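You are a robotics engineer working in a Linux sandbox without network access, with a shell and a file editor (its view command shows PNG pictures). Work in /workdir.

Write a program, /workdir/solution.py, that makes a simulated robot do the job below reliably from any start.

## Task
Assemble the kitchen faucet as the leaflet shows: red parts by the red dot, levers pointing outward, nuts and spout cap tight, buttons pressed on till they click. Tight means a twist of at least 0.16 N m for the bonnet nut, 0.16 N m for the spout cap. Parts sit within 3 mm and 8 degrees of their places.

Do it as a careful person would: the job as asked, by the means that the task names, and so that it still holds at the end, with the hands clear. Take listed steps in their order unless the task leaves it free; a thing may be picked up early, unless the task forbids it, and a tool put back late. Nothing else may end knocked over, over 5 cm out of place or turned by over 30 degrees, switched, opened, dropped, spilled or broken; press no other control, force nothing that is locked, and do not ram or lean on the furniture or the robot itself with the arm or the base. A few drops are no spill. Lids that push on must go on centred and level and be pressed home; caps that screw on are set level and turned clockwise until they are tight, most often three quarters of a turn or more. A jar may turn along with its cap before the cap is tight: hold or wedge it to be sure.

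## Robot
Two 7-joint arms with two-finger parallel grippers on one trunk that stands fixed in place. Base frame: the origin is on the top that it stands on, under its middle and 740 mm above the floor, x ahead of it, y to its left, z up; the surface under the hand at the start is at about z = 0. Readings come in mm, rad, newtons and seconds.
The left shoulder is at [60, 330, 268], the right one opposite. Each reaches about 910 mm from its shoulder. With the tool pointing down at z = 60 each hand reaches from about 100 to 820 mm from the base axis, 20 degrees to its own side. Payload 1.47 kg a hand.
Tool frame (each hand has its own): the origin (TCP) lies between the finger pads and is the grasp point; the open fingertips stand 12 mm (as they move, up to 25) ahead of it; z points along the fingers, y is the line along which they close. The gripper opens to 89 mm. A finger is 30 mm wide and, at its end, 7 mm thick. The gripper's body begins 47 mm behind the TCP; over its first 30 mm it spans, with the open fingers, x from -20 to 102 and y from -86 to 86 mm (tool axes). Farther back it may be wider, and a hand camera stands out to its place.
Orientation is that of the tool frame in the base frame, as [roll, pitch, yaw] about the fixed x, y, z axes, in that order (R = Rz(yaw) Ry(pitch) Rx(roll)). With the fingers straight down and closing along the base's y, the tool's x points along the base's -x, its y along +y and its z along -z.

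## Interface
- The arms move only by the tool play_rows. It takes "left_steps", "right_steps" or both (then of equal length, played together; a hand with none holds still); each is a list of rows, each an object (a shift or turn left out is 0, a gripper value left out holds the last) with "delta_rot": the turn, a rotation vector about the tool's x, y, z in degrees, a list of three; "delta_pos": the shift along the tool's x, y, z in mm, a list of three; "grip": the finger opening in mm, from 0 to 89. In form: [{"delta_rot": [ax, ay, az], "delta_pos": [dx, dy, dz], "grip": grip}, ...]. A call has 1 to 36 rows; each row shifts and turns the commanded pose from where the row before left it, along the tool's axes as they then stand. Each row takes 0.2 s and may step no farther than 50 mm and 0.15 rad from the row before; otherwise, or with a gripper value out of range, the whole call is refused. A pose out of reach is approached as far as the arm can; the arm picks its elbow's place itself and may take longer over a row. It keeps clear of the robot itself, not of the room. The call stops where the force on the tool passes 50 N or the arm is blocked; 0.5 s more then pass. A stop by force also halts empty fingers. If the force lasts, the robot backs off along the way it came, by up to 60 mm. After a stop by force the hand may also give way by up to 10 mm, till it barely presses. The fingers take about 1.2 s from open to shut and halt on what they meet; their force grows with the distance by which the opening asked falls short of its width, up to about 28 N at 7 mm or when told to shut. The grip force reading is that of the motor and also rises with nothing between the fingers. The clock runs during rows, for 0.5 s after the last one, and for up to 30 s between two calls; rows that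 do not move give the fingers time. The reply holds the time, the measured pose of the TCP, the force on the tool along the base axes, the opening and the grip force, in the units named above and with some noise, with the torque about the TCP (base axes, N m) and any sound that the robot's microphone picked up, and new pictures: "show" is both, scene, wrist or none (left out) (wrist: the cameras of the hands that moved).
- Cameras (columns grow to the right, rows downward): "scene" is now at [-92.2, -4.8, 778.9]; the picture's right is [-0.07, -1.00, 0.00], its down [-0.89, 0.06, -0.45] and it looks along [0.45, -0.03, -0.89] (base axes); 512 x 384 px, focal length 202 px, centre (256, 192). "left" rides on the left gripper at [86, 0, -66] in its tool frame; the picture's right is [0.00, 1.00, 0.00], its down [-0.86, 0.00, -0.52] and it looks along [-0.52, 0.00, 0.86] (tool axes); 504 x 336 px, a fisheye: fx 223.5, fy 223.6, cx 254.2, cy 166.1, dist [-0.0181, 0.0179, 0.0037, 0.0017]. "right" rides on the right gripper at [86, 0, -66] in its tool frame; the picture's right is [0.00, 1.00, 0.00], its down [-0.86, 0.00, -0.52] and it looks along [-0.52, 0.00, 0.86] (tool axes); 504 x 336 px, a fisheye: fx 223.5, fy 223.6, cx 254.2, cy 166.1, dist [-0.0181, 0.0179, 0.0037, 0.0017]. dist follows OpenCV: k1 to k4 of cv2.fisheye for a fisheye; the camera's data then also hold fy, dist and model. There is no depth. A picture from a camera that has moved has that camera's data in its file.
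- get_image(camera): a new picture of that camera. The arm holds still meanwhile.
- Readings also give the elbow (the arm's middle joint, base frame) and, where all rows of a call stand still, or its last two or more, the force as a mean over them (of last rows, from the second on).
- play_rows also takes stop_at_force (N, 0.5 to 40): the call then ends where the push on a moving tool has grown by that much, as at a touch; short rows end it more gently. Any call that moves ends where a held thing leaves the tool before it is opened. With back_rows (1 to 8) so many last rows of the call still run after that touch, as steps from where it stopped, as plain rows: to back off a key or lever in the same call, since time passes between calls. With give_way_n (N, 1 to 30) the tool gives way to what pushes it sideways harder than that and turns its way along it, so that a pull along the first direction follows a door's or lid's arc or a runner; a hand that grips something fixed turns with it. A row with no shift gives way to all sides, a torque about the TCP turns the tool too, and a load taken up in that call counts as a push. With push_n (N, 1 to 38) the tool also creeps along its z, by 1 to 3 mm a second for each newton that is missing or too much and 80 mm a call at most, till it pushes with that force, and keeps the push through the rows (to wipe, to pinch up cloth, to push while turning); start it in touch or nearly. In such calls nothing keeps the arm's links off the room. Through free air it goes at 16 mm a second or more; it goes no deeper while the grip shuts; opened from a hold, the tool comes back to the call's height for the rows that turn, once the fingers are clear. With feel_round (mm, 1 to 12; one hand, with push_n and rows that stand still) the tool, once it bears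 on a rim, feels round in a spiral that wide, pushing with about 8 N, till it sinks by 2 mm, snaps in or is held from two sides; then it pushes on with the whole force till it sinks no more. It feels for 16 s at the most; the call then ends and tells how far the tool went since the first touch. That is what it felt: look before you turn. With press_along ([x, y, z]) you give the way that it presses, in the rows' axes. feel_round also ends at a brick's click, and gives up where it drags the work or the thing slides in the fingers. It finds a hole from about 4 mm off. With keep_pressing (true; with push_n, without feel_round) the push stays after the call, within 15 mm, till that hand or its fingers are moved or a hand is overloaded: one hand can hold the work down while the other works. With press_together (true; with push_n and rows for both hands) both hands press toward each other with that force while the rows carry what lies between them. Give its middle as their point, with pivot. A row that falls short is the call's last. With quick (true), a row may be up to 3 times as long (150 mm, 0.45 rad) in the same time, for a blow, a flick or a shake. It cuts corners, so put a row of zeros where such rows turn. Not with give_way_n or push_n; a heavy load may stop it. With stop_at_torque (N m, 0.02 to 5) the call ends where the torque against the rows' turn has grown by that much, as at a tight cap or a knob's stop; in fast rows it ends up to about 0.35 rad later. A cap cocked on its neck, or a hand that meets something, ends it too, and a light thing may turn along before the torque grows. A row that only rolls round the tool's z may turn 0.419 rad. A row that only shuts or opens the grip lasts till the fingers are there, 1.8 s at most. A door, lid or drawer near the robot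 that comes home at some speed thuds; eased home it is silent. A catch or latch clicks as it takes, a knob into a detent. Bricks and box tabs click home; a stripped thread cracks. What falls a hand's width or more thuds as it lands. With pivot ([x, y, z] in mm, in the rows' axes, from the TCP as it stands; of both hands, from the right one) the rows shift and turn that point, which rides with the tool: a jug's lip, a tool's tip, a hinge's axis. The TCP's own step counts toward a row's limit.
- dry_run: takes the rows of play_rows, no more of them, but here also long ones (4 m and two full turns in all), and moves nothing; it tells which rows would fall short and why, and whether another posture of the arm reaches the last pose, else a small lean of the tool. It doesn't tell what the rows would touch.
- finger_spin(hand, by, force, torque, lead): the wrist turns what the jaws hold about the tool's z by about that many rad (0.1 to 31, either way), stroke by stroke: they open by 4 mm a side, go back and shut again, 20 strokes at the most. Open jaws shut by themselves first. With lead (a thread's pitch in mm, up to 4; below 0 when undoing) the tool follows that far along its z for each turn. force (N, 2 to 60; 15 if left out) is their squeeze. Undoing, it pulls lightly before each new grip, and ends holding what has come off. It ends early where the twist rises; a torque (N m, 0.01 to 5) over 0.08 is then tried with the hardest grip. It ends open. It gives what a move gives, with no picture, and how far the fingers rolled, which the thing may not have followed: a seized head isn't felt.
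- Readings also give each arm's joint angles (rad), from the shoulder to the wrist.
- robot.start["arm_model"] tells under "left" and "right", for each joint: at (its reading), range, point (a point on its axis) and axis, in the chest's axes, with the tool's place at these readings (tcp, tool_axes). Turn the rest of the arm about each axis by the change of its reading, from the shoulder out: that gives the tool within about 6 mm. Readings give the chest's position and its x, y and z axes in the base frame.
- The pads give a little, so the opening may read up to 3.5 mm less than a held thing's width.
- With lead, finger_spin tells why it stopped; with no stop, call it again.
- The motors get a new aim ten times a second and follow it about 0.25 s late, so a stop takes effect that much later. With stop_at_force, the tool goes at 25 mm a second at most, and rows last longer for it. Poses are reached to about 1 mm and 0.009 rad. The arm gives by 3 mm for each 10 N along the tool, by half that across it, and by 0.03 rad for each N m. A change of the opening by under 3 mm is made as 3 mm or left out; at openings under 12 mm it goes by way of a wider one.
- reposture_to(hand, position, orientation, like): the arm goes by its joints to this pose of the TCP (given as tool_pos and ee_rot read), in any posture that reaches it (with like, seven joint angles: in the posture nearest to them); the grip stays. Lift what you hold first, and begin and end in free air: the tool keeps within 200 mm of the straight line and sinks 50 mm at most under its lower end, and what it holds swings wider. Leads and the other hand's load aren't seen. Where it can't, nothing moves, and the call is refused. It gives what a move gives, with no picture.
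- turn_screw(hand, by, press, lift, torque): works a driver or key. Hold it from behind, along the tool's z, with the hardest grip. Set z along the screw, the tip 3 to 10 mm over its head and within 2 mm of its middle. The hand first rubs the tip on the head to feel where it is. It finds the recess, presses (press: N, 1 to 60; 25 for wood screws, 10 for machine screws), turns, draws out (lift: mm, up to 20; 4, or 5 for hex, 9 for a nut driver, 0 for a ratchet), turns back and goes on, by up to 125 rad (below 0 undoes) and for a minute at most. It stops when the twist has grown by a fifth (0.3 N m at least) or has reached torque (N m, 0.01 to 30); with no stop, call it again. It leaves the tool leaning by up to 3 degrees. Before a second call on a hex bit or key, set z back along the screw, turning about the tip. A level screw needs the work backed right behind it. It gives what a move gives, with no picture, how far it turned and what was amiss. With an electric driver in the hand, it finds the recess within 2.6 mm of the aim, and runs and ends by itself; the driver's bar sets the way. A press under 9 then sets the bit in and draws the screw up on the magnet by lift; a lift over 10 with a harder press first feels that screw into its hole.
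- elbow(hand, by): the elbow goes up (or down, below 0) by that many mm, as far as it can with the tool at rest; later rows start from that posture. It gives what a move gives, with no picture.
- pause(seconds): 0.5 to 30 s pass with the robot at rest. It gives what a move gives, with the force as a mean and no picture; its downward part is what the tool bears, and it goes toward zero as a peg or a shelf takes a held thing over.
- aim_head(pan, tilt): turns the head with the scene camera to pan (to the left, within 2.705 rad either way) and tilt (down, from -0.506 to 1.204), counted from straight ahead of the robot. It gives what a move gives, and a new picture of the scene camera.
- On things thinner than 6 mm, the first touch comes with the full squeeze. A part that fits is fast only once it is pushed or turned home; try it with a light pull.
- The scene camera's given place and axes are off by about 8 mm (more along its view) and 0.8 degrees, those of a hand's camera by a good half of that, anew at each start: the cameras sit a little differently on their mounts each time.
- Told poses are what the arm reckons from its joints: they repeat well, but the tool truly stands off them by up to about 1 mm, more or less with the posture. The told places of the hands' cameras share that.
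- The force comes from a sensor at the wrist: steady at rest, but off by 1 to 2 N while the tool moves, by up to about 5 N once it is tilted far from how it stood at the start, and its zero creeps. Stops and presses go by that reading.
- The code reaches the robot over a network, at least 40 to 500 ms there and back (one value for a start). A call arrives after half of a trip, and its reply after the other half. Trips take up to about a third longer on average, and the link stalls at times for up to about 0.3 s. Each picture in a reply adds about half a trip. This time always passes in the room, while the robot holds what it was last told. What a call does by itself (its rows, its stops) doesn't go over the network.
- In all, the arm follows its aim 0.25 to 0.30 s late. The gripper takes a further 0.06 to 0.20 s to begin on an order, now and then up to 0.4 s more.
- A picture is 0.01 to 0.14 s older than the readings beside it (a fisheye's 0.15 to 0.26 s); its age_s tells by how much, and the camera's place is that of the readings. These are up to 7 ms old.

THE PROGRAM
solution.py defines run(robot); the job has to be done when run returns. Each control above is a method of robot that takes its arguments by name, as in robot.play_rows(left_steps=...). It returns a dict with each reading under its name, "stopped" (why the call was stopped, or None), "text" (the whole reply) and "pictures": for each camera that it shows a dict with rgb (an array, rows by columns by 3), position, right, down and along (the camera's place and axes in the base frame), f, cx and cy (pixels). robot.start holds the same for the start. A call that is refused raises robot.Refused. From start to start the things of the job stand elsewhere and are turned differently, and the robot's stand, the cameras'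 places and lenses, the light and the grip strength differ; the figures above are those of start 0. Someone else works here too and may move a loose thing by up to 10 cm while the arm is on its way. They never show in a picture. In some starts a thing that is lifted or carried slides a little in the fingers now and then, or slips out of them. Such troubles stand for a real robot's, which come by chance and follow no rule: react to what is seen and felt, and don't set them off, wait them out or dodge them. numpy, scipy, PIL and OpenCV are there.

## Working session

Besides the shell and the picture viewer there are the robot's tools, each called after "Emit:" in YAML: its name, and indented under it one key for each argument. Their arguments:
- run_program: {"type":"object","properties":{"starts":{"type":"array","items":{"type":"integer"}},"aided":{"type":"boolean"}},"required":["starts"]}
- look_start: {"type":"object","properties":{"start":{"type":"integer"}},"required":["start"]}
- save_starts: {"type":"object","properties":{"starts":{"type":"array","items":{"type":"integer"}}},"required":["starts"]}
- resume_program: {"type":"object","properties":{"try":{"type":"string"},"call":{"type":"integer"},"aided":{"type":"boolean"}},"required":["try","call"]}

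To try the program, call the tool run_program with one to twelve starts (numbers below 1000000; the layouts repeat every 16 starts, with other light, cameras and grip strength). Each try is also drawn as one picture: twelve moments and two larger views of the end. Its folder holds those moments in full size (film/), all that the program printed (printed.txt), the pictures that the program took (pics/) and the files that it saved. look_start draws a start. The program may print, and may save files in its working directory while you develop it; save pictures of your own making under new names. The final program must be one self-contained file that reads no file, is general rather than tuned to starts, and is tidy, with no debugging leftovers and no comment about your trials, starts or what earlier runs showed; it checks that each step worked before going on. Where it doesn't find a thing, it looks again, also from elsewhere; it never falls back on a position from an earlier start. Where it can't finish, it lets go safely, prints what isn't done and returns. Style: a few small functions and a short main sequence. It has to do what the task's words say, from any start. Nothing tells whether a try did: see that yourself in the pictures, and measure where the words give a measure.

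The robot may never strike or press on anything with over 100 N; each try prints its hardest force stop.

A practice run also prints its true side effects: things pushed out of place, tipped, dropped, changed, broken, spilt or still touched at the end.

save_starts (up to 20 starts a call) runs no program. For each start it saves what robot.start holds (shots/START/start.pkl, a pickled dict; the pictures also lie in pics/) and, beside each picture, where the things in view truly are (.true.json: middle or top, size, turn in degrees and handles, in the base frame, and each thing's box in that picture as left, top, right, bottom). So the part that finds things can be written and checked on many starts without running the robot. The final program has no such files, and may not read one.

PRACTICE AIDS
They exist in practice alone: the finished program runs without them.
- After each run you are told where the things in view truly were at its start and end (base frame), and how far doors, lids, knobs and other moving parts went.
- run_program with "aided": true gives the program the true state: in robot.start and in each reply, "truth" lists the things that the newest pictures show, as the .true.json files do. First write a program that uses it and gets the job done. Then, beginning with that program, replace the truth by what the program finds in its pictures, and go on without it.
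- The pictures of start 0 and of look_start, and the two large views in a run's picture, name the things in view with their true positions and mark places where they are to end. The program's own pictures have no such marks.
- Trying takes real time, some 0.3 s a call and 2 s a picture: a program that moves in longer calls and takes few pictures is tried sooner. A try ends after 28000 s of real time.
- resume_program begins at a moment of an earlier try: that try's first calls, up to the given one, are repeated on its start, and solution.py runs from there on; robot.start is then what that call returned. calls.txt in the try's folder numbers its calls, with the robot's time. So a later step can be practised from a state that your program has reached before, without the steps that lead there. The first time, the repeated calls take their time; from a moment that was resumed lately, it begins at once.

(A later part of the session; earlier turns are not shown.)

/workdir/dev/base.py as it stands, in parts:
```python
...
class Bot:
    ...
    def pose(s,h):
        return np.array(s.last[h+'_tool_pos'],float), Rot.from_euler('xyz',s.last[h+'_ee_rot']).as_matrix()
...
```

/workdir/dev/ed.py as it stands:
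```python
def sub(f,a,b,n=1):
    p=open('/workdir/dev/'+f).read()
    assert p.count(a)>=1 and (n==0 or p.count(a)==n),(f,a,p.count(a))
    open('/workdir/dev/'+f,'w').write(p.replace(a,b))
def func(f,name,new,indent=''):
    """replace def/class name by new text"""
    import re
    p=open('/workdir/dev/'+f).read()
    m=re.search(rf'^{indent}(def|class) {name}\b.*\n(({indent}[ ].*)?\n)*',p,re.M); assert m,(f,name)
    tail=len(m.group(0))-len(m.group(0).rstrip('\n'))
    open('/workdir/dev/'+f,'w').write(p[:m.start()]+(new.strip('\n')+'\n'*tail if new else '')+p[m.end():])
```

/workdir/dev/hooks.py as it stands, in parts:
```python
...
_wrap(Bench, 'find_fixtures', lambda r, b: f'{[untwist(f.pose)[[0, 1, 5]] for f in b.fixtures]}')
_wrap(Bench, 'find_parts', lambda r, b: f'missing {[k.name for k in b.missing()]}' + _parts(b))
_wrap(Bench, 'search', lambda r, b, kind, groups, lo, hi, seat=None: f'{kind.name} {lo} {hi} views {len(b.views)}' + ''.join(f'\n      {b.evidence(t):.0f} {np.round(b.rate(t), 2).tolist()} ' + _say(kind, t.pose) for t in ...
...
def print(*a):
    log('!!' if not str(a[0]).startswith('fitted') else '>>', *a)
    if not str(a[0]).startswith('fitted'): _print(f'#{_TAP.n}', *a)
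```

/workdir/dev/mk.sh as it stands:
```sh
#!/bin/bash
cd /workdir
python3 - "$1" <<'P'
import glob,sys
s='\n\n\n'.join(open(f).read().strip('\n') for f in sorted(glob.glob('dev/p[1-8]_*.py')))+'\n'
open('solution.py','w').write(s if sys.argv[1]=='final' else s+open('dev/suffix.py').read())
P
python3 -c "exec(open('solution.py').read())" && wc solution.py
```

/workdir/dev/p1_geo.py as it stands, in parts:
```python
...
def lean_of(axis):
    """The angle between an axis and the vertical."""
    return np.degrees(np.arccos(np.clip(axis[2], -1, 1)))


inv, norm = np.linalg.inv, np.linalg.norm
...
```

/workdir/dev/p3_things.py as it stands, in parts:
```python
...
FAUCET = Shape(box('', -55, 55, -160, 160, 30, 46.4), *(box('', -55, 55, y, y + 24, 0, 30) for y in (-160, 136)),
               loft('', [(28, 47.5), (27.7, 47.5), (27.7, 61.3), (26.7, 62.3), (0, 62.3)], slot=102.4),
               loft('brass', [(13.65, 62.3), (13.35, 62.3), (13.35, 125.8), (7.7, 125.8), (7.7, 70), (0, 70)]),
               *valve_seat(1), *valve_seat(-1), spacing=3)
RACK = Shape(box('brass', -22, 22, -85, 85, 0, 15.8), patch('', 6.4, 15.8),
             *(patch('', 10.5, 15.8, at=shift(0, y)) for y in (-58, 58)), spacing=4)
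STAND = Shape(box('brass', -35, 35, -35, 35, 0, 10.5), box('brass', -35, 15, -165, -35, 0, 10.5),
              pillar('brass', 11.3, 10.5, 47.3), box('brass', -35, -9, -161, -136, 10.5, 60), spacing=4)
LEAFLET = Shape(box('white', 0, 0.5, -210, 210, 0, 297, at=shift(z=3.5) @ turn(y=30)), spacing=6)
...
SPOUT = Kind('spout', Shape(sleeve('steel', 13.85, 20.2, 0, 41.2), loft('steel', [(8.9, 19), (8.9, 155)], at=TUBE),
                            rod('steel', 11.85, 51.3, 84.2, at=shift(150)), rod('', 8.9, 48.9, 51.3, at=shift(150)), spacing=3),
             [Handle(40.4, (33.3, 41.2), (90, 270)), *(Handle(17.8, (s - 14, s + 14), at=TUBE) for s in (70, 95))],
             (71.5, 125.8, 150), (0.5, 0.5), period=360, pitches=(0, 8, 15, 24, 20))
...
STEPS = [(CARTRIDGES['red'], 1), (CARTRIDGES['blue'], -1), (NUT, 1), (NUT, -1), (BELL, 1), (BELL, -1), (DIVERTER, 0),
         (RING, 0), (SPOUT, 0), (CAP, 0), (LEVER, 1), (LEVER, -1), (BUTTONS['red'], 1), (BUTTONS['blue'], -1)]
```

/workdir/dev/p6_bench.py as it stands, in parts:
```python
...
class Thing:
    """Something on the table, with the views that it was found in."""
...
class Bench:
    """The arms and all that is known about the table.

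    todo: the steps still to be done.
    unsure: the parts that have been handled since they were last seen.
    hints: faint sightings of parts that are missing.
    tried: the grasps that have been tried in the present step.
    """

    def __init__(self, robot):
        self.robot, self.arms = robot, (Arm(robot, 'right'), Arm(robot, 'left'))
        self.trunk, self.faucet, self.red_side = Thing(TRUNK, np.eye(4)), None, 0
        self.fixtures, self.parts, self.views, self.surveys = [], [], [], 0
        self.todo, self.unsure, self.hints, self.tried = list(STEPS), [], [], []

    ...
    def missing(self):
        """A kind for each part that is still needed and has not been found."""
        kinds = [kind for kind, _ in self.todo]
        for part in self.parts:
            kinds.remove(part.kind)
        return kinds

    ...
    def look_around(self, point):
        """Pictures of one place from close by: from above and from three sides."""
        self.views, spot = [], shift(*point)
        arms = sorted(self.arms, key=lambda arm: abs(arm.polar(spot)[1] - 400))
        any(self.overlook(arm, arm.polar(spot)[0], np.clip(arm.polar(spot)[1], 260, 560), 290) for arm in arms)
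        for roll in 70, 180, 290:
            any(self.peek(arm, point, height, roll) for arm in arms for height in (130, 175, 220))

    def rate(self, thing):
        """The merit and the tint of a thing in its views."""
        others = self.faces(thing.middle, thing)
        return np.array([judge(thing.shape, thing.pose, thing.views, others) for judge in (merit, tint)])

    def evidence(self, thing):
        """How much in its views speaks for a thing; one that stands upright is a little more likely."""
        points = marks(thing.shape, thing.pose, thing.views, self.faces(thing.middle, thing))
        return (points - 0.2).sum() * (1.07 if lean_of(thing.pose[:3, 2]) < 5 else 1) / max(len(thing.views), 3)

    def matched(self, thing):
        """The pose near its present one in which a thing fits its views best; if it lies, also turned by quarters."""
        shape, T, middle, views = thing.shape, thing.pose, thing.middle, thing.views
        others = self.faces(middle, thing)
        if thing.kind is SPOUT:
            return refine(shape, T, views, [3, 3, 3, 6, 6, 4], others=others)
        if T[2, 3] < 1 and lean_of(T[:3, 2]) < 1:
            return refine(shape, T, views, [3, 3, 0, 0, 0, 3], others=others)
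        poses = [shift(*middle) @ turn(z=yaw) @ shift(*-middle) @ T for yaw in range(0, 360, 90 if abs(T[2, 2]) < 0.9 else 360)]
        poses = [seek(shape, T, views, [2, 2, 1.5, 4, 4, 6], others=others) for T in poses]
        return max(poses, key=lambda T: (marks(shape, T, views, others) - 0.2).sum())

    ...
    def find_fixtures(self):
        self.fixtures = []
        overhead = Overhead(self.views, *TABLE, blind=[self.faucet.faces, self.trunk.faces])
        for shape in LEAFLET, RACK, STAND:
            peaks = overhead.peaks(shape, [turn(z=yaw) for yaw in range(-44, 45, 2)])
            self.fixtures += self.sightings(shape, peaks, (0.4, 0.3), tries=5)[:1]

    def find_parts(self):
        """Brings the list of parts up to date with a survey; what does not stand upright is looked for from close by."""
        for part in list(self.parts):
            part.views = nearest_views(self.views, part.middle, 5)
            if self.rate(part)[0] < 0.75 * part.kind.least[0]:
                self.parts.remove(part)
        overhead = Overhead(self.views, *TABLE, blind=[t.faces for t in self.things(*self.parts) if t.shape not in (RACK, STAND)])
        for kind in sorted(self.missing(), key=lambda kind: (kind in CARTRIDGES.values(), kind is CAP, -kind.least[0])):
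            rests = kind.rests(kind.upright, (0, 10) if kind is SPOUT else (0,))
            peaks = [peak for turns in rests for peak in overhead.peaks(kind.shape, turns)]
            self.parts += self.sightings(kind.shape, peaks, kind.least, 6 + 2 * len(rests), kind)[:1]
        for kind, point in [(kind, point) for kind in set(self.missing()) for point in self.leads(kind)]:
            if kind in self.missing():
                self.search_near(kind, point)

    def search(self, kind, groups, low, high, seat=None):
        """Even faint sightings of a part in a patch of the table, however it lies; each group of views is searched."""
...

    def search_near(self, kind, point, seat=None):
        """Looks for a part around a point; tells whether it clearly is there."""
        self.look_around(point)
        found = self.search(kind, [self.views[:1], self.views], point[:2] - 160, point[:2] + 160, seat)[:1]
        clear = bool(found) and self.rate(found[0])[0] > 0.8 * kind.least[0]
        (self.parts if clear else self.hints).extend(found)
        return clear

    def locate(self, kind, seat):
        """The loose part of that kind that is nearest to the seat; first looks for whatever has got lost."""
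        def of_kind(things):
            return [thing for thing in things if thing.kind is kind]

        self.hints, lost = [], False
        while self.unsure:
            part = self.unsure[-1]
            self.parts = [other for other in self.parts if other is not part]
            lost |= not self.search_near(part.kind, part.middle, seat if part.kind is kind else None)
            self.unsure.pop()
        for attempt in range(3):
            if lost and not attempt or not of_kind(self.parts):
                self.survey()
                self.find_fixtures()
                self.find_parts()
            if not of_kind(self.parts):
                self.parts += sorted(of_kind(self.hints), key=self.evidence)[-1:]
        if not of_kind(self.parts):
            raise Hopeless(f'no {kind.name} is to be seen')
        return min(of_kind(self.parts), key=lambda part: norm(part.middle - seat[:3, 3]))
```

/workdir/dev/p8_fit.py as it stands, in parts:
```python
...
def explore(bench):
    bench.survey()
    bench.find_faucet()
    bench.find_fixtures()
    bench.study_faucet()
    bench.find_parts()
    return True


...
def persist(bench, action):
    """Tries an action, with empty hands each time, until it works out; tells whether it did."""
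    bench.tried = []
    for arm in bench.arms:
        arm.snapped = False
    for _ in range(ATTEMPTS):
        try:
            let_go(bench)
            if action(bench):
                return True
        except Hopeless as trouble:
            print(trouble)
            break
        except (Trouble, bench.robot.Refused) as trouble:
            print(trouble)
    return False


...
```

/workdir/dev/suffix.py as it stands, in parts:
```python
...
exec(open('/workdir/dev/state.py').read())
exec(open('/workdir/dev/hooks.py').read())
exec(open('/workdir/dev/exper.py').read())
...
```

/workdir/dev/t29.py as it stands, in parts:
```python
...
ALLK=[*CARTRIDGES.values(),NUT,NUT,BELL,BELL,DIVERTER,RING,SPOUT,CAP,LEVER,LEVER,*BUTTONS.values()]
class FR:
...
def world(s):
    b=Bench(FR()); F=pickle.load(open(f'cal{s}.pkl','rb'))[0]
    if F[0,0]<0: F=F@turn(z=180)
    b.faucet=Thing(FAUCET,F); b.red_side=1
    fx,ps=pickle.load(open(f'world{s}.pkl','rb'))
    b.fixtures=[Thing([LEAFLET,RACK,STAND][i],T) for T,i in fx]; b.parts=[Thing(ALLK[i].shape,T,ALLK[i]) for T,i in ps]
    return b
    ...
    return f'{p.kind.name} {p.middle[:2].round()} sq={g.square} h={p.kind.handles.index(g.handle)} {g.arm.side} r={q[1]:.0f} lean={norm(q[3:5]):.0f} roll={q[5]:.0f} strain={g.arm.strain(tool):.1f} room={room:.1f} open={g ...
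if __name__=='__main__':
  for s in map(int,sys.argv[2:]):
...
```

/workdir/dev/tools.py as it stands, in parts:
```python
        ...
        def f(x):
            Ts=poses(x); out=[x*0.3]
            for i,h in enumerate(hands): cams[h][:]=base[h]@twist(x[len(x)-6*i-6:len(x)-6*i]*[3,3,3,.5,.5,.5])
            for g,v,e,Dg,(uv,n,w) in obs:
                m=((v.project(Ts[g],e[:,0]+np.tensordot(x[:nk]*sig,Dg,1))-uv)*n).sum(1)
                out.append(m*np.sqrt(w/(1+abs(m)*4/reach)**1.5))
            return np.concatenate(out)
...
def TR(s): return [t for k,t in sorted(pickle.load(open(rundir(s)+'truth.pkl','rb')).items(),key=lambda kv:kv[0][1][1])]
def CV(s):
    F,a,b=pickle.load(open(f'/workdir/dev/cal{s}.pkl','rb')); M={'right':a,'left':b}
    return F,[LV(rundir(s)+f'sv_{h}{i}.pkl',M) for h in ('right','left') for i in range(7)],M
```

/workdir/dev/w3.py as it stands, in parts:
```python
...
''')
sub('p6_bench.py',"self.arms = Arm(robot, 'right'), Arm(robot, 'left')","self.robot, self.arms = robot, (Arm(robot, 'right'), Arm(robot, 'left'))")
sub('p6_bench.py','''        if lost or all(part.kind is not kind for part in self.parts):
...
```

```bash
cd /workdir/dev; python3 - <<'E'
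from ed import *
sub('p6_bench.py',"(points - 0.2).sum()","(points - 0.25).sum()")
sub('p6_bench.py',"others) - 0.2).sum()","others) - 0.25).sum()")
E
cat > t14.py <<'E'
from t29 import *
if __name__=='__main__':
  for s in map(int,sys.argv[1:]):
    b=Bench(FR()); F,b.views,M=CV(s); b.faucet=Thing(FAUCET,F); t=time.time(); tr=TR(s)
    leads=[]
    b.search_near=lambda kind,point,seat=None: leads.append((kind.name,point.round()))
    b.find_fixtures(); t1=time.time(); b.find_parts(); line=f'{s} fix {len(b.fixtures)} parts {len(b.parts)} t {t1-t:.0f} {time.time()-t1:.0f} leads {leads} min merit/least {min((b.rate(p)[0]/p.kind.least[0],p.kind.name) for p in b.parts)}'
    for p in b.parts:
        near=min(tr,key=lambda t:norm(t['centre']-p.middle)); d=norm(near['centre']-p.middle)
        if d>2.5 or p.kind.name.replace('red','hot').replace('blue','cold') not in near['name']: line+=f' | {p.kind.name} {near["name"]} {d:.1f} {lean_of(p.pose[:3,2]):.0f} {b.rate(p)}'
    print(line,flush=True)
    if len(b.parts)==14: pickle.dump(([(f.pose,[LEAFLET,RACK,STAND].index(f.shape)) for f in b.fixtures],[(p.pose,ALLK.index(p.kind)) for p in b.parts]),open(f'world{s}.pkl','wb'))
E
(timeout 1500 python3 t14.py 0 1 2 3 4 5 6 7 > o1.txt 2>&1 &  timeout 1500 python3 t14.py 8 9 10 11 12 13 14 15 > o2.txt 2>&1; wait); cat o1.txt o2.txt
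```

```text
0 fix 3 parts 14 t 6 32 leads [] min merit/least (np.float64(1.2282805637328063), 'diverter')
1 fix 3 parts 13 t 7 115 leads [('lever', array([435., 193.,  12.])), ('lever', array([448.,  -2.,  60.])), ('lever', array([ 525., -377.,    8.]))] min merit/least (np.float64(1.195124753621563), 'diverter') | spout swivel spout 3.4 20 [0.68 0.97]
2 fix 3 parts 14 t 6 32 leads [] min merit/least (np.float64(1.2149844242484655), 'cap') | spout swivel spout 3.5 23 [0.68 0.92]
3 fix 3 parts 14 t 6 33 leads [] min merit/least (np.float64(1.2911971724536624), 'bell')
4 fix 3 parts 14 t 6 34 leads [] min merit/least (np.float64(1.180088896772365), 'lever')
5 fix 3 parts 14 t 6 34 leads [] min merit/least (np.float64(1.1960466858743115), 'diverter')
6 fix 3 parts 14 t 6 34 leads [] min merit/least (np.float64(1.093083544319204), 'diverter')
7 fix 3 parts 14 t 6 32 leads [] min merit/least (np.float64(1.1850892823157704), 'diverter') | spout swivel spout 2.7 20 [0.71 0.99]
8 fix 3 parts 14 t 6 32 leads [] min merit/least (np.float64(1.1354387291036392), 'lever')
9 fix 3 parts 14 t 6 35 leads [] min merit/least (np.float64(1.2888346345020298), 'lever')
10 fix 3 parts 13 t 6 115 leads [('lever', array([450., 276.,  10.])), ('lever', array([ 406., -379.,    9.]))] min merit/least (np.float64(1.2000105757080881), 'diverter')
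11 fix 3 parts 13 t 6 139 leads [('spout', array([ 445., -432.,   27.])), ('spout', array([402., 245.,  17.])), ('spout', array([ 459., -113.,   32.]))] min merit/least (np.float64(1.214891265115092), 'diverter')
12 fix 3 parts 14 t 6 32 leads [] min merit/least (np.float64(1.2707231471922573), 'ring')
13 fix 3 parts 14 t 6 34 leads [] min merit/least (np.float64(1.2592301374353378), 'bell')
14 fix 3 parts 14 t 6 33 leads [] min merit/least (np.float64(1.197863458663114), 'bell')
15 fix 3 parts 14 t 5 33 leads [] min merit/least (np.float64(1.3215311019462603), 'cap')
```

```bash
cd /workdir/dev; python3 - <<'E'
from ed import *
sub('p6_bench.py','''    def find_parts(self):
        """Brings the list of parts up to date with a survey; what does not stand upright is looked for from close by."""
''','''    def find_parts(self, wanted):
        """Brings the list of parts up to date with a survey; if the wanted kind is not upright, looks for it from close by."""
''')
sub('p6_bench.py','''        for kind, point in [(kind, point) for kind in set(self.missing()) for point in self.leads(kind)]:
            if kind in self.missing():
                self.search_near(kind, point)
''','''        if wanted in self.missing():
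            any(self.search_near(wanted, point) for point in self.leads(wanted))
''')
sub('p6_bench.py',"self.find_parts()","self.find_parts(kind)")
sub('p8_fit.py',"bench.find_parts()","bench.find_parts(SPOUT)")
func('p6_bench.py','search_near','''
    def search_near(self, kind, point, seat=None):
        """Looks for a part around a point; tells whether it clearly is there. What has often misled is not clear."""
        self.look_around(point)
        found = self.search(kind, [self.views[:1], self.views], point[:2] - 160, point[:2] + 160, seat)
        self.hints += found[:1]
        fresh = [thing for thing in found if sum(norm(thing.middle - place) < 8 for place in self.failures) < 3]
        clear = [thing for thing in fresh[:1] if self.rate(thing)[0] > 0.8 * kind.least[0]]
        self.parts += clear
        return bool(clear)
''','    ')
sub('p6_bench.py','''            self.parts = [other for other in self.parts if other is not part]
''','''            self.parts = [other for other in self.parts if other is not part]
            self.failures.append(part.middle)
''')
sub('p6_bench.py',"self.todo, self.unsure, self.hints, self.tried = list(STEPS), [], [], []","self.todo, self.unsure, self.hints, self.tried, self.failures = list(STEPS), [], [], [], []")
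sub('p6_bench.py',"""    hints: faint sightings of parts that are missing.
    tried: the grasps that have been tried in the present step.""","""    hints: faint sightings of parts that are missing.
    tried, failures: the grasps that have been tried in the present step, and where they have left the parts.""")
sub('p8_fit.py',"    bench.tried = []\n","    bench.tried, bench.failures = [], []\n")
sub('hooks.py',"'find_parts', lambda r, b:","'find_parts', lambda r, b, w:")
sub('t14.py',"b.find_parts()","b.find_parts(SPOUT)")
E
./mk.sh
```

```text
 1542  9337 73155 solution.py
```

Emit:
run_program:
  starts: [11,14]
  aided: true

```text
start 11: the program crashed; ended at 8 s after 2 calls; force stops 0; side effects: none; picture: runs/023_start11/film.png
truly, at the start (base frame, mm): hot cartridge middle [296.0, -75.0, 30.0], turned 113.0 degrees; bell cover middle [277.0, 57.0, 20.0], turned 13.0 degrees; lever handle middle [216.0, -83.0, 8.0], turned -101.0 degrees; cold cartridge middle [523.0, 288.0, 30.0], turned -135.0 degrees; bell cover middle [189.0, 268.0, 20.0], turned -112.0 degrees; lever handle middle [279.0, -281.0, 8.0], turned -94.0 degrees; spray diverter middle [498.0, 20.0, 14.0], turned 136.0 degrees; bearing ring middle [259.0, 378.0, 5.0], turned -118.0 degrees; swivel spout middle [443.0, -435.0, 22.0], turned -132.0 degrees; bonnet nut middle [135.0, 92.0, 8.0], turned 135.0 degrees; hot button middle [144.0, -229.0, 6.0], turned -49.0 degrees; bonnet nut middle [239.0, 186.0, 8.0], turned 179.0 degrees; cold button middle [300.0, -25.0, 6.0], turned 59.0 degrees; spout cap middle [345.0, -286.0, 16.0], turned 168.0 degrees
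truly, at the end (base frame, mm): hot cartridge middle [296.0, -75.0, 30.0], turned 113.0 degrees; bell cover middle [277.0, 57.0, 20.0], turned 13.0 degrees; lever handle middle [216.0, -83.0, 8.0], turned -101.0 degrees; cold cartridge middle [523.0, 288.0, 30.0], turned -135.0 degrees; bell cover middle [189.0, 268.0, 20.0], turned -112.0 degrees; lever handle middle [279.0, -281.0, 8.0], turned -94.0 degrees; spray diverter middle [498.0, 20.0, 14.0], turned 136.0 degrees; bearing ring middle [259.0, 378.0, 5.0], turned -118.0 degrees; swivel spout middle [443.0, -435.0, 22.0], turned -132.0 degrees; bonnet nut middle [135.0, 92.0, 8.0], turned 135.0 degrees; hot button middle [144.0, -229.0, 6.0], turned -49.0 degrees; bonnet nut middle [239.0, 186.0, 8.0], turned 179.0 degrees; cold button middle [300.0, -25.0, 6.0], turned 59.0 degrees; spout cap middle [345.0, -286.0, 16.0], turned 168.0 degrees
.py", line 787, in travel
    self.clear_way_for(arm)
    ~~~~~~~~~~~~~~~~~~^^^^^
  File "solution.py", line 794, in clear_way_for
    self.park(self.arms[arm is self.arms[0]])
    ~~~~~~~~~^^^^^^^^^^^^^^^^^^^^^^^^^^^^^^^^
  File "solution.py", line 800, in park
    arm.play(way or line(arm.pose, shift(z=60) @ arm.pose) + arm.arc(shift(z=60) @ arm.pose, goal))
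    ~~~~~~~~^^^^^^^^^^^^^^^^^^^^^^^^^^^^^^^^^^^^^^^^^^^^^^^^^^^^^^^^^^^^^^^^^^^^^^^^^^^^^^^^^^^^^^^
  File "solution.py", line 608, in play
    return all(self.call('play_rows', **{self.side + '_steps': rows[i:i + 36]}, **options)
               for i in range(0, len(rows), 36))
  File "solution.py", line 608, in <genexpr>
    return all(self.call('play_rows', **{self.side + '_steps': rows[i:i + 36]}, **options)
               ~~~~~~~~~^^^^^^^^^^^^^^^^^^^^^^^^^^^^^^^^^^^^^^^^^^^^^^^^^^^^^^^^^^^^^^^^^^
  File "solution.py", line 591, in call
    self.read(getattr(self.robot, name)(**options))
              ~~~~~~~~~~~~~~~~~~~~~~~~~^^^^^^^^^^^
  File "solution.py", line 1486, in call
    log(f'#{s.n} t={rep["time_s"]:.0f} {side[0].upper()} {where} {name if name != "play_rows" else len(rows)} {opts or ""} p={np.array(rep[side + "_tool_pos"])} yaw={np.degrees(e[2]):.0f} '
    ~~~^^^^^^^^^^^^^^^^^^^^^^^^^^^^^^^^^^^^^^^^^^^^^^^^^^^^^^^^^^^^^^^^^^^^^^^^^^^^^^^^^^^^^^^^^^^^^^^^^^^^^^^^^^^^^^^^^^^^^^^^^^^^^^^^^^^^^^^^^^^^^^^^^^^^^^^^^^^^^^^^^^^^^^^^^^^^^^^^^^^^^^
        f'F={np.array(rep[side + "_ft_force"])} Tz={rep[side + "_torque"][2]} g={rep[side + "_finger_gap"]}', ' | '.join(extra)[:330])
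        ^^^^^^^^^^^^^^^^^^^^^^^^^^^^^^^^^^^^^^^^^^^^^^^^^^^^^^^^^^^^^^^^^^^^^^^^^^^^^^^^^^^^^^^^^^^^^^^^^^^^^^^^^^^^^^^^^^^^^^^^^^^^^^
  File "solution.py", line 1448, in log
    print(*a, file=_LOG, flush=True)
    ~~~~~^^^^^^^^^^^^^^^^^^^^^^^^^^^
TypeError: print() got an unexpected keyword argument 'file'

During handling of the above exception, another exception occurred:

Traceback (most recent call last):
  File "solution.py", line 1541, in run
    log(_tb.format_exc()); print(_tb.format_exc()[-900:])
    ~~~^^^^^^^^^^^^^^^^^^
  File "solution.py", line 1448, in log
    print(*a, file=_LOG, flush=True)
    ~~~~~^^^^^^^^^^^^^^^^^^^^^^^^^^^
TypeError: print() got an unexpected keyword argument 'file'

start 14: the program crashed; ended at 8 s after 2 calls; force stops 0; side effects: none; picture: runs/023_start14/film.png
truly, at the start (base frame, mm): hot cartridge middle [488.0, 244.0, 30.0], turned -19.0 degrees; bell cover middle [322.0, 295.0, 20.0], turned 63.0 degrees; lever handle middle [145.0, -45.0, 8.0], turned 147.0 degrees; cold cartridge middle [387.0, 229.0, 30.0], turned -94.0 degrees; bell cover middle [238.0, 15.0, 20.0], turned -77.0 degrees; lever handle middle [334.0, -8.0, 8.0], turned -82.0 degrees; spray diverter middle [302.0, 124.0, 14.0], turned 23.0 degrees; bearing ring middle [89.0, 106.0, 5.0], turned -21.0 degrees; swivel spout middle [503.0, -328.0, 43.0], turned -131.0 degrees; bonnet nut middle [191.0, 234.0, 8.0], turned 140.0 degrees; hot button middle [264.0, -275.0, 6.0], turned 74.0 degrees; bonnet nut middle [200.0, 311.0, 8.0], turned 60.0 degrees; cold button middle [241.0, -328.0, 6.0], turned -143.0 degrees; spout cap middle [318.0, -225.0, 16.0], turned -104.0 degrees; leaflet middle [617.0, -15.0, 133.0], turned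 -86.0 degrees
truly, at the end (base frame, mm): hot cartridge middle [488.0, 244.0, 30.0], turned -19.0 degrees; bell cover middle [322.0, 295.0, 20.0], turned 63.0 degrees; lever handle middle [145.0, -45.0, 8.0], turned 147.0 degrees; cold cartridge middle [387.0, 229.0, 30.0], turned -94.0 degrees; bell cover middle [238.0, 15.0, 20.0], turned -77.0 degrees; lever handle middle [334.0, -8.0, 8.0], turned -82.0 degrees; spray diverter middle [302.0, 124.0, 14.0], turned 23.0 degrees; bearing ring middle [89.0, 106.0, 5.0], turned -21.0 degrees; swivel spout middle [503.0, -328.0, 43.0], turned -131.0 degrees; bonnet nut middle [191.0, 234.0, 8.0], turned 140.0 degrees; hot button middle [264.0, -275.0, 6.0], turned 74.0 degrees; bonnet nut middle [200.0, 311.0, 8.0], turned 60.0 degrees; cold button middle [241.0, -328.0, 6.0], turned -143.0 degrees; spout cap middle [318.0, -225.0, 16.0], turned -104.0 degrees; leaflet middle [617.0, -15.0, 133.0], turned -86.0 degrees
.py", line 787, in travel
    self.clear_way_for(arm)
    ~~~~~~~~~~~~~~~~~~^^^^^
  File "solution.py", line 794, in clear_way_for
    self.park(self.arms[arm is self.arms[0]])
    ~~~~~~~~~^^^^^^^^^^^^^^^^^^^^^^^^^^^^^^^^
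  File "solution.py", line 800, in park
    arm.play(way or line(arm.pose, shift(z=60) @ arm.pose) + arm.arc(shift(z=60) @ arm.pose, goal))
    ~~~~~~~~^^^^^^^^^^^^^^^^^^^^^^^^^^^^^^^^^^^^^^^^^^^^^^^^^^^^^^^^^^^^^^^^^^^^^^^^^^^^^^^^^^^^^^^
  File "solution.py", line 608, in play
    return all(self.call('play_rows', **{self.side + '_steps': rows[i:i + 36]}, **options)
               for i in range(0, len(rows), 36))
  File "solution.py", line 608, in <genexpr>
    return all(self.call('play_rows', **{self.side + '_steps': rows[i:i + 36]}, **options)
               ~~~~~~~~~^^^^^^^^^^^^^^^^^^^^^^^^^^^^^^^^^^^^^^^^^^^^^^^^^^^^^^^^^^^^^^^^^^
  File "solution.py", line 591, in call
    self.read(getattr(self.robot, name)(**options))
              ~~~~~~~~~~~~~~~~~~~~~~~~~^^^^^^^^^^^
  File "solution.py", line 1486, in call
    log(f'#{s.n} t={rep["time_s"]:.0f} {side[0].upper()} {where} {name if name != "play_rows" else len(rows)} {opts or ""} p={np.array(rep[side + "_tool_pos"])} yaw={np.degrees(e[2]):.0f} '
    ~~~^^^^^^^^^^^^^^^^^^^^^^^^^^^^^^^^^^^^^^^^^^^^^^^^^^^^^^^^^^^^^^^^^^^^^^^^^^^^^^^^^^^^^^^^^^^^^^^^^^^^^^^^^^^^^^^^^^^^^^^^^^^^^^^^^^^^^^^^^^^^^^^^^^^^^^^^^^^^^^^^^^^^^^^^^^^^^^^^^^^^^^
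        f'F={np.array(rep[side + "_ft_force"])} Tz={rep[side + "_torque"][2]} g={rep[side + "_finger_gap"]}', ' | '.join(extra)[:330])
        ^^^^^^^^^^^^^^^^^^^^^^^^^^^^^^^^^^^^^^^^^^^^^^^^^^^^^^^^^^^^^^^^^^^^^^^^^^^^^^^^^^^^^^^^^^^^^^^^^^^^^^^^^^^^^^^^^^^^^^^^^^^^^^
  File "solution.py", line 1448, in log
    print(*a, file=_LOG, flush=True)
    ~~~~~^^^^^^^^^^^^^^^^^^^^^^^^^^^
TypeError: print() got an unexpected keyword argument 'file'

During handling of the above exception, another exception occurred:

Traceback (most recent call last):
  File "solution.py", line 1541, in run
    log(_tb.format_exc()); print(_tb.format_exc()[-900:])
    ~~~^^^^^^^^^^^^^^^^^^
  File "solution.py", line 1448, in log
    print(*a, file=_LOG, flush=True)
    ~~~~~^^^^^^^^^^^^^^^^^^^^^^^^^^^
TypeError: print() got an unexpected keyword argument 'file'
```

```bash
cd /workdir/dev; sed -i 's/        print(\*a, file=_LOG, flush=True)/        _LOG.write(" ".join(map(str, a)) + "\\n"); _LOG.flush()/' suffix.py; grep -n "_LOG.write" suffix.py; ./mk.sh; python3 -m pyflakes --version; python3 -m pylint --version
```

```text
12:        _LOG.write(" ".join(map(str, a)) + "\n"); _LOG.flush()
 1542  9340 73177 solution.py
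python3.13: No module named pyflakes
python3.13: No module named pylint
```

Emit:
run_program:
  starts: [11,14]
  aided: true

```text
start 11: the program ran to its end; ended at 2135 s after 1065 calls; force stops 0; side effects: none; picture: runs/024_start11/film.png
truly, at the start (base frame, mm): hot cartridge middle [296.0, -75.0, 30.0], turned 113.0 degrees; bell cover middle [277.0, 57.0, 20.0], turned 13.0 degrees; lever handle middle [216.0, -83.0, 8.0], turned -101.0 degrees; cold cartridge middle [523.0, 288.0, 30.0], turned -135.0 degrees; bell cover middle [189.0, 268.0, 20.0], turned -112.0 degrees; lever handle middle [279.0, -281.0, 8.0], turned -94.0 degrees; spray diverter middle [498.0, 20.0, 14.0], turned 136.0 degrees; bearing ring middle [259.0, 378.0, 5.0], turned -118.0 degrees; swivel spout middle [443.0, -435.0, 22.0], turned -132.0 degrees; bonnet nut middle [135.0, 92.0, 8.0], turned 135.0 degrees; hot button middle [144.0, -229.0, 6.0], turned -49.0 degrees; bonnet nut middle [239.0, 186.0, 8.0], turned 179.0 degrees; cold button middle [300.0, -25.0, 6.0], turned 59.0 degrees; spout cap middle [345.0, -286.0, 16.0], turned 168.0 degrees
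truly, at the end (base frame, mm): hot cartridge middle [400.0, 52.0, 93.0], turned 90.0 degrees; bell cover middle [401.0, 51.0, 82.0], turned 10.0 degrees; lever handle middle [300.0, -471.0, 8.0], turned 121.0 degrees; cold cartridge middle [400.0, -152.0, 93.0], turned -89.0 degrees; bell cover middle [401.0, -152.0, 82.0], turned -142.0 degrees; lever handle middle [279.0, -281.0, 8.0], turned -94.0 degrees; spray diverter middle [400.0, -51.0, 122.0], turned 150.0 degrees; bearing ring middle [400.0, -51.0, 67.0], turned -164.0 degrees; swivel spout middle [447.0, -409.0, 22.0], turned 94.0 degrees; hot button middle [144.0, -229.0, 6.0], turned -49.0 degrees; cold button middle [270.0, 33.0, 6.0], turned -151.0 degrees; spout cap middle [345.0, -286.0, 16.0], turned 168.0 degrees
#135 no way to bring the blue cartridge to its seat
#167 no way to bring the blue cartridge to its seat
#199 no way to bring the blue cartridge to its seat
#619 the spout has slipped out
#1065 not done: spout, cap, lever, lever, red button, blue button
#1065 cpu 742 mem 381 calls 1065

start 14: the program ran to its end; ended at 2701 s after 1116 calls; force stops 0; side effects: none; picture: runs/024_start14/film.png
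truly, at the start (base frame, mm): hot cartridge middle [488.0, 244.0, 30.0], turned -19.0 degrees; bell cover middle [322.0, 295.0, 20.0], turned 63.0 degrees; lever handle middle [145.0, -45.0, 8.0], turned 147.0 degrees; cold cartridge middle [387.0, 229.0, 30.0], turned -94.0 degrees; bell cover middle [238.0, 15.0, 20.0], turned -77.0 degrees; lever handle middle [334.0, -8.0, 8.0], turned -82.0 degrees; spray diverter middle [302.0, 124.0, 14.0], turned 23.0 degrees; bearing ring middle [89.0, 106.0, 5.0], turned -21.0 degrees; swivel spout middle [503.0, -328.0, 43.0], turned -131.0 degrees; bonnet nut middle [191.0, 234.0, 8.0], turned 140.0 degrees; hot button middle [264.0, -275.0, 6.0], turned 74.0 degrees; bonnet nut middle [200.0, 311.0, 8.0], turned 60.0 degrees; cold button middle [241.0, -328.0, 6.0], turned -143.0 degrees; spout cap middle [318.0, -225.0, 16.0], turned -104.0 degrees; leaflet middle [617.0, -15.0, 133.0], turned -86.0 degrees
truly, at the end (base frame, mm): hot cartridge middle [400.0, 102.0, 93.0], turned -91.0 degrees; bell cover middle [400.0, -103.0, 82.0], turned 18.0 degrees; lever handle middle [401.0, 128.0, 109.0], turned 89.0 degrees; bell cover middle [400.0, 102.0, 82.0], turned -32.0 degrees; lever handle middle [351.0, -25.0, 8.0], turned -58.0 degrees; bearing ring middle [401.0, 0.0, 67.0], turned 6.0 degrees; swivel spout middle [330.0, 2.0, 114.0], turned -92.0 degrees; hot button middle [264.0, -275.0, 6.0], turned 74.0 degrees; cold button middle [241.0, -328.0, 6.0], turned -143.0 degrees; spout cap middle [400.0, 0.0, 128.0], turned 16.0 degrees
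#325 the fingers have no proper hold on the diverter
#426 the fingers have no proper hold on the lever
#658 the fingers have no proper hold on the lever
#679 the fingers have no proper hold on the lever
#753 no way to take the lever
#874 the lever is not where it was
#905 the lever is not where it was
#934 the lever is not where it was
#1020 the lever is not where it was
#1037 the lever is not where it was
#1054 the lever is not where it was
#1071 the lever is not where it was
#1091 the fingers have no proper hold on the lever
#1112 the fingers have no proper hold on the lever
#1116 not done: lever, red button, blue button
#1116 cpu 1794 mem 392 calls 1116
```

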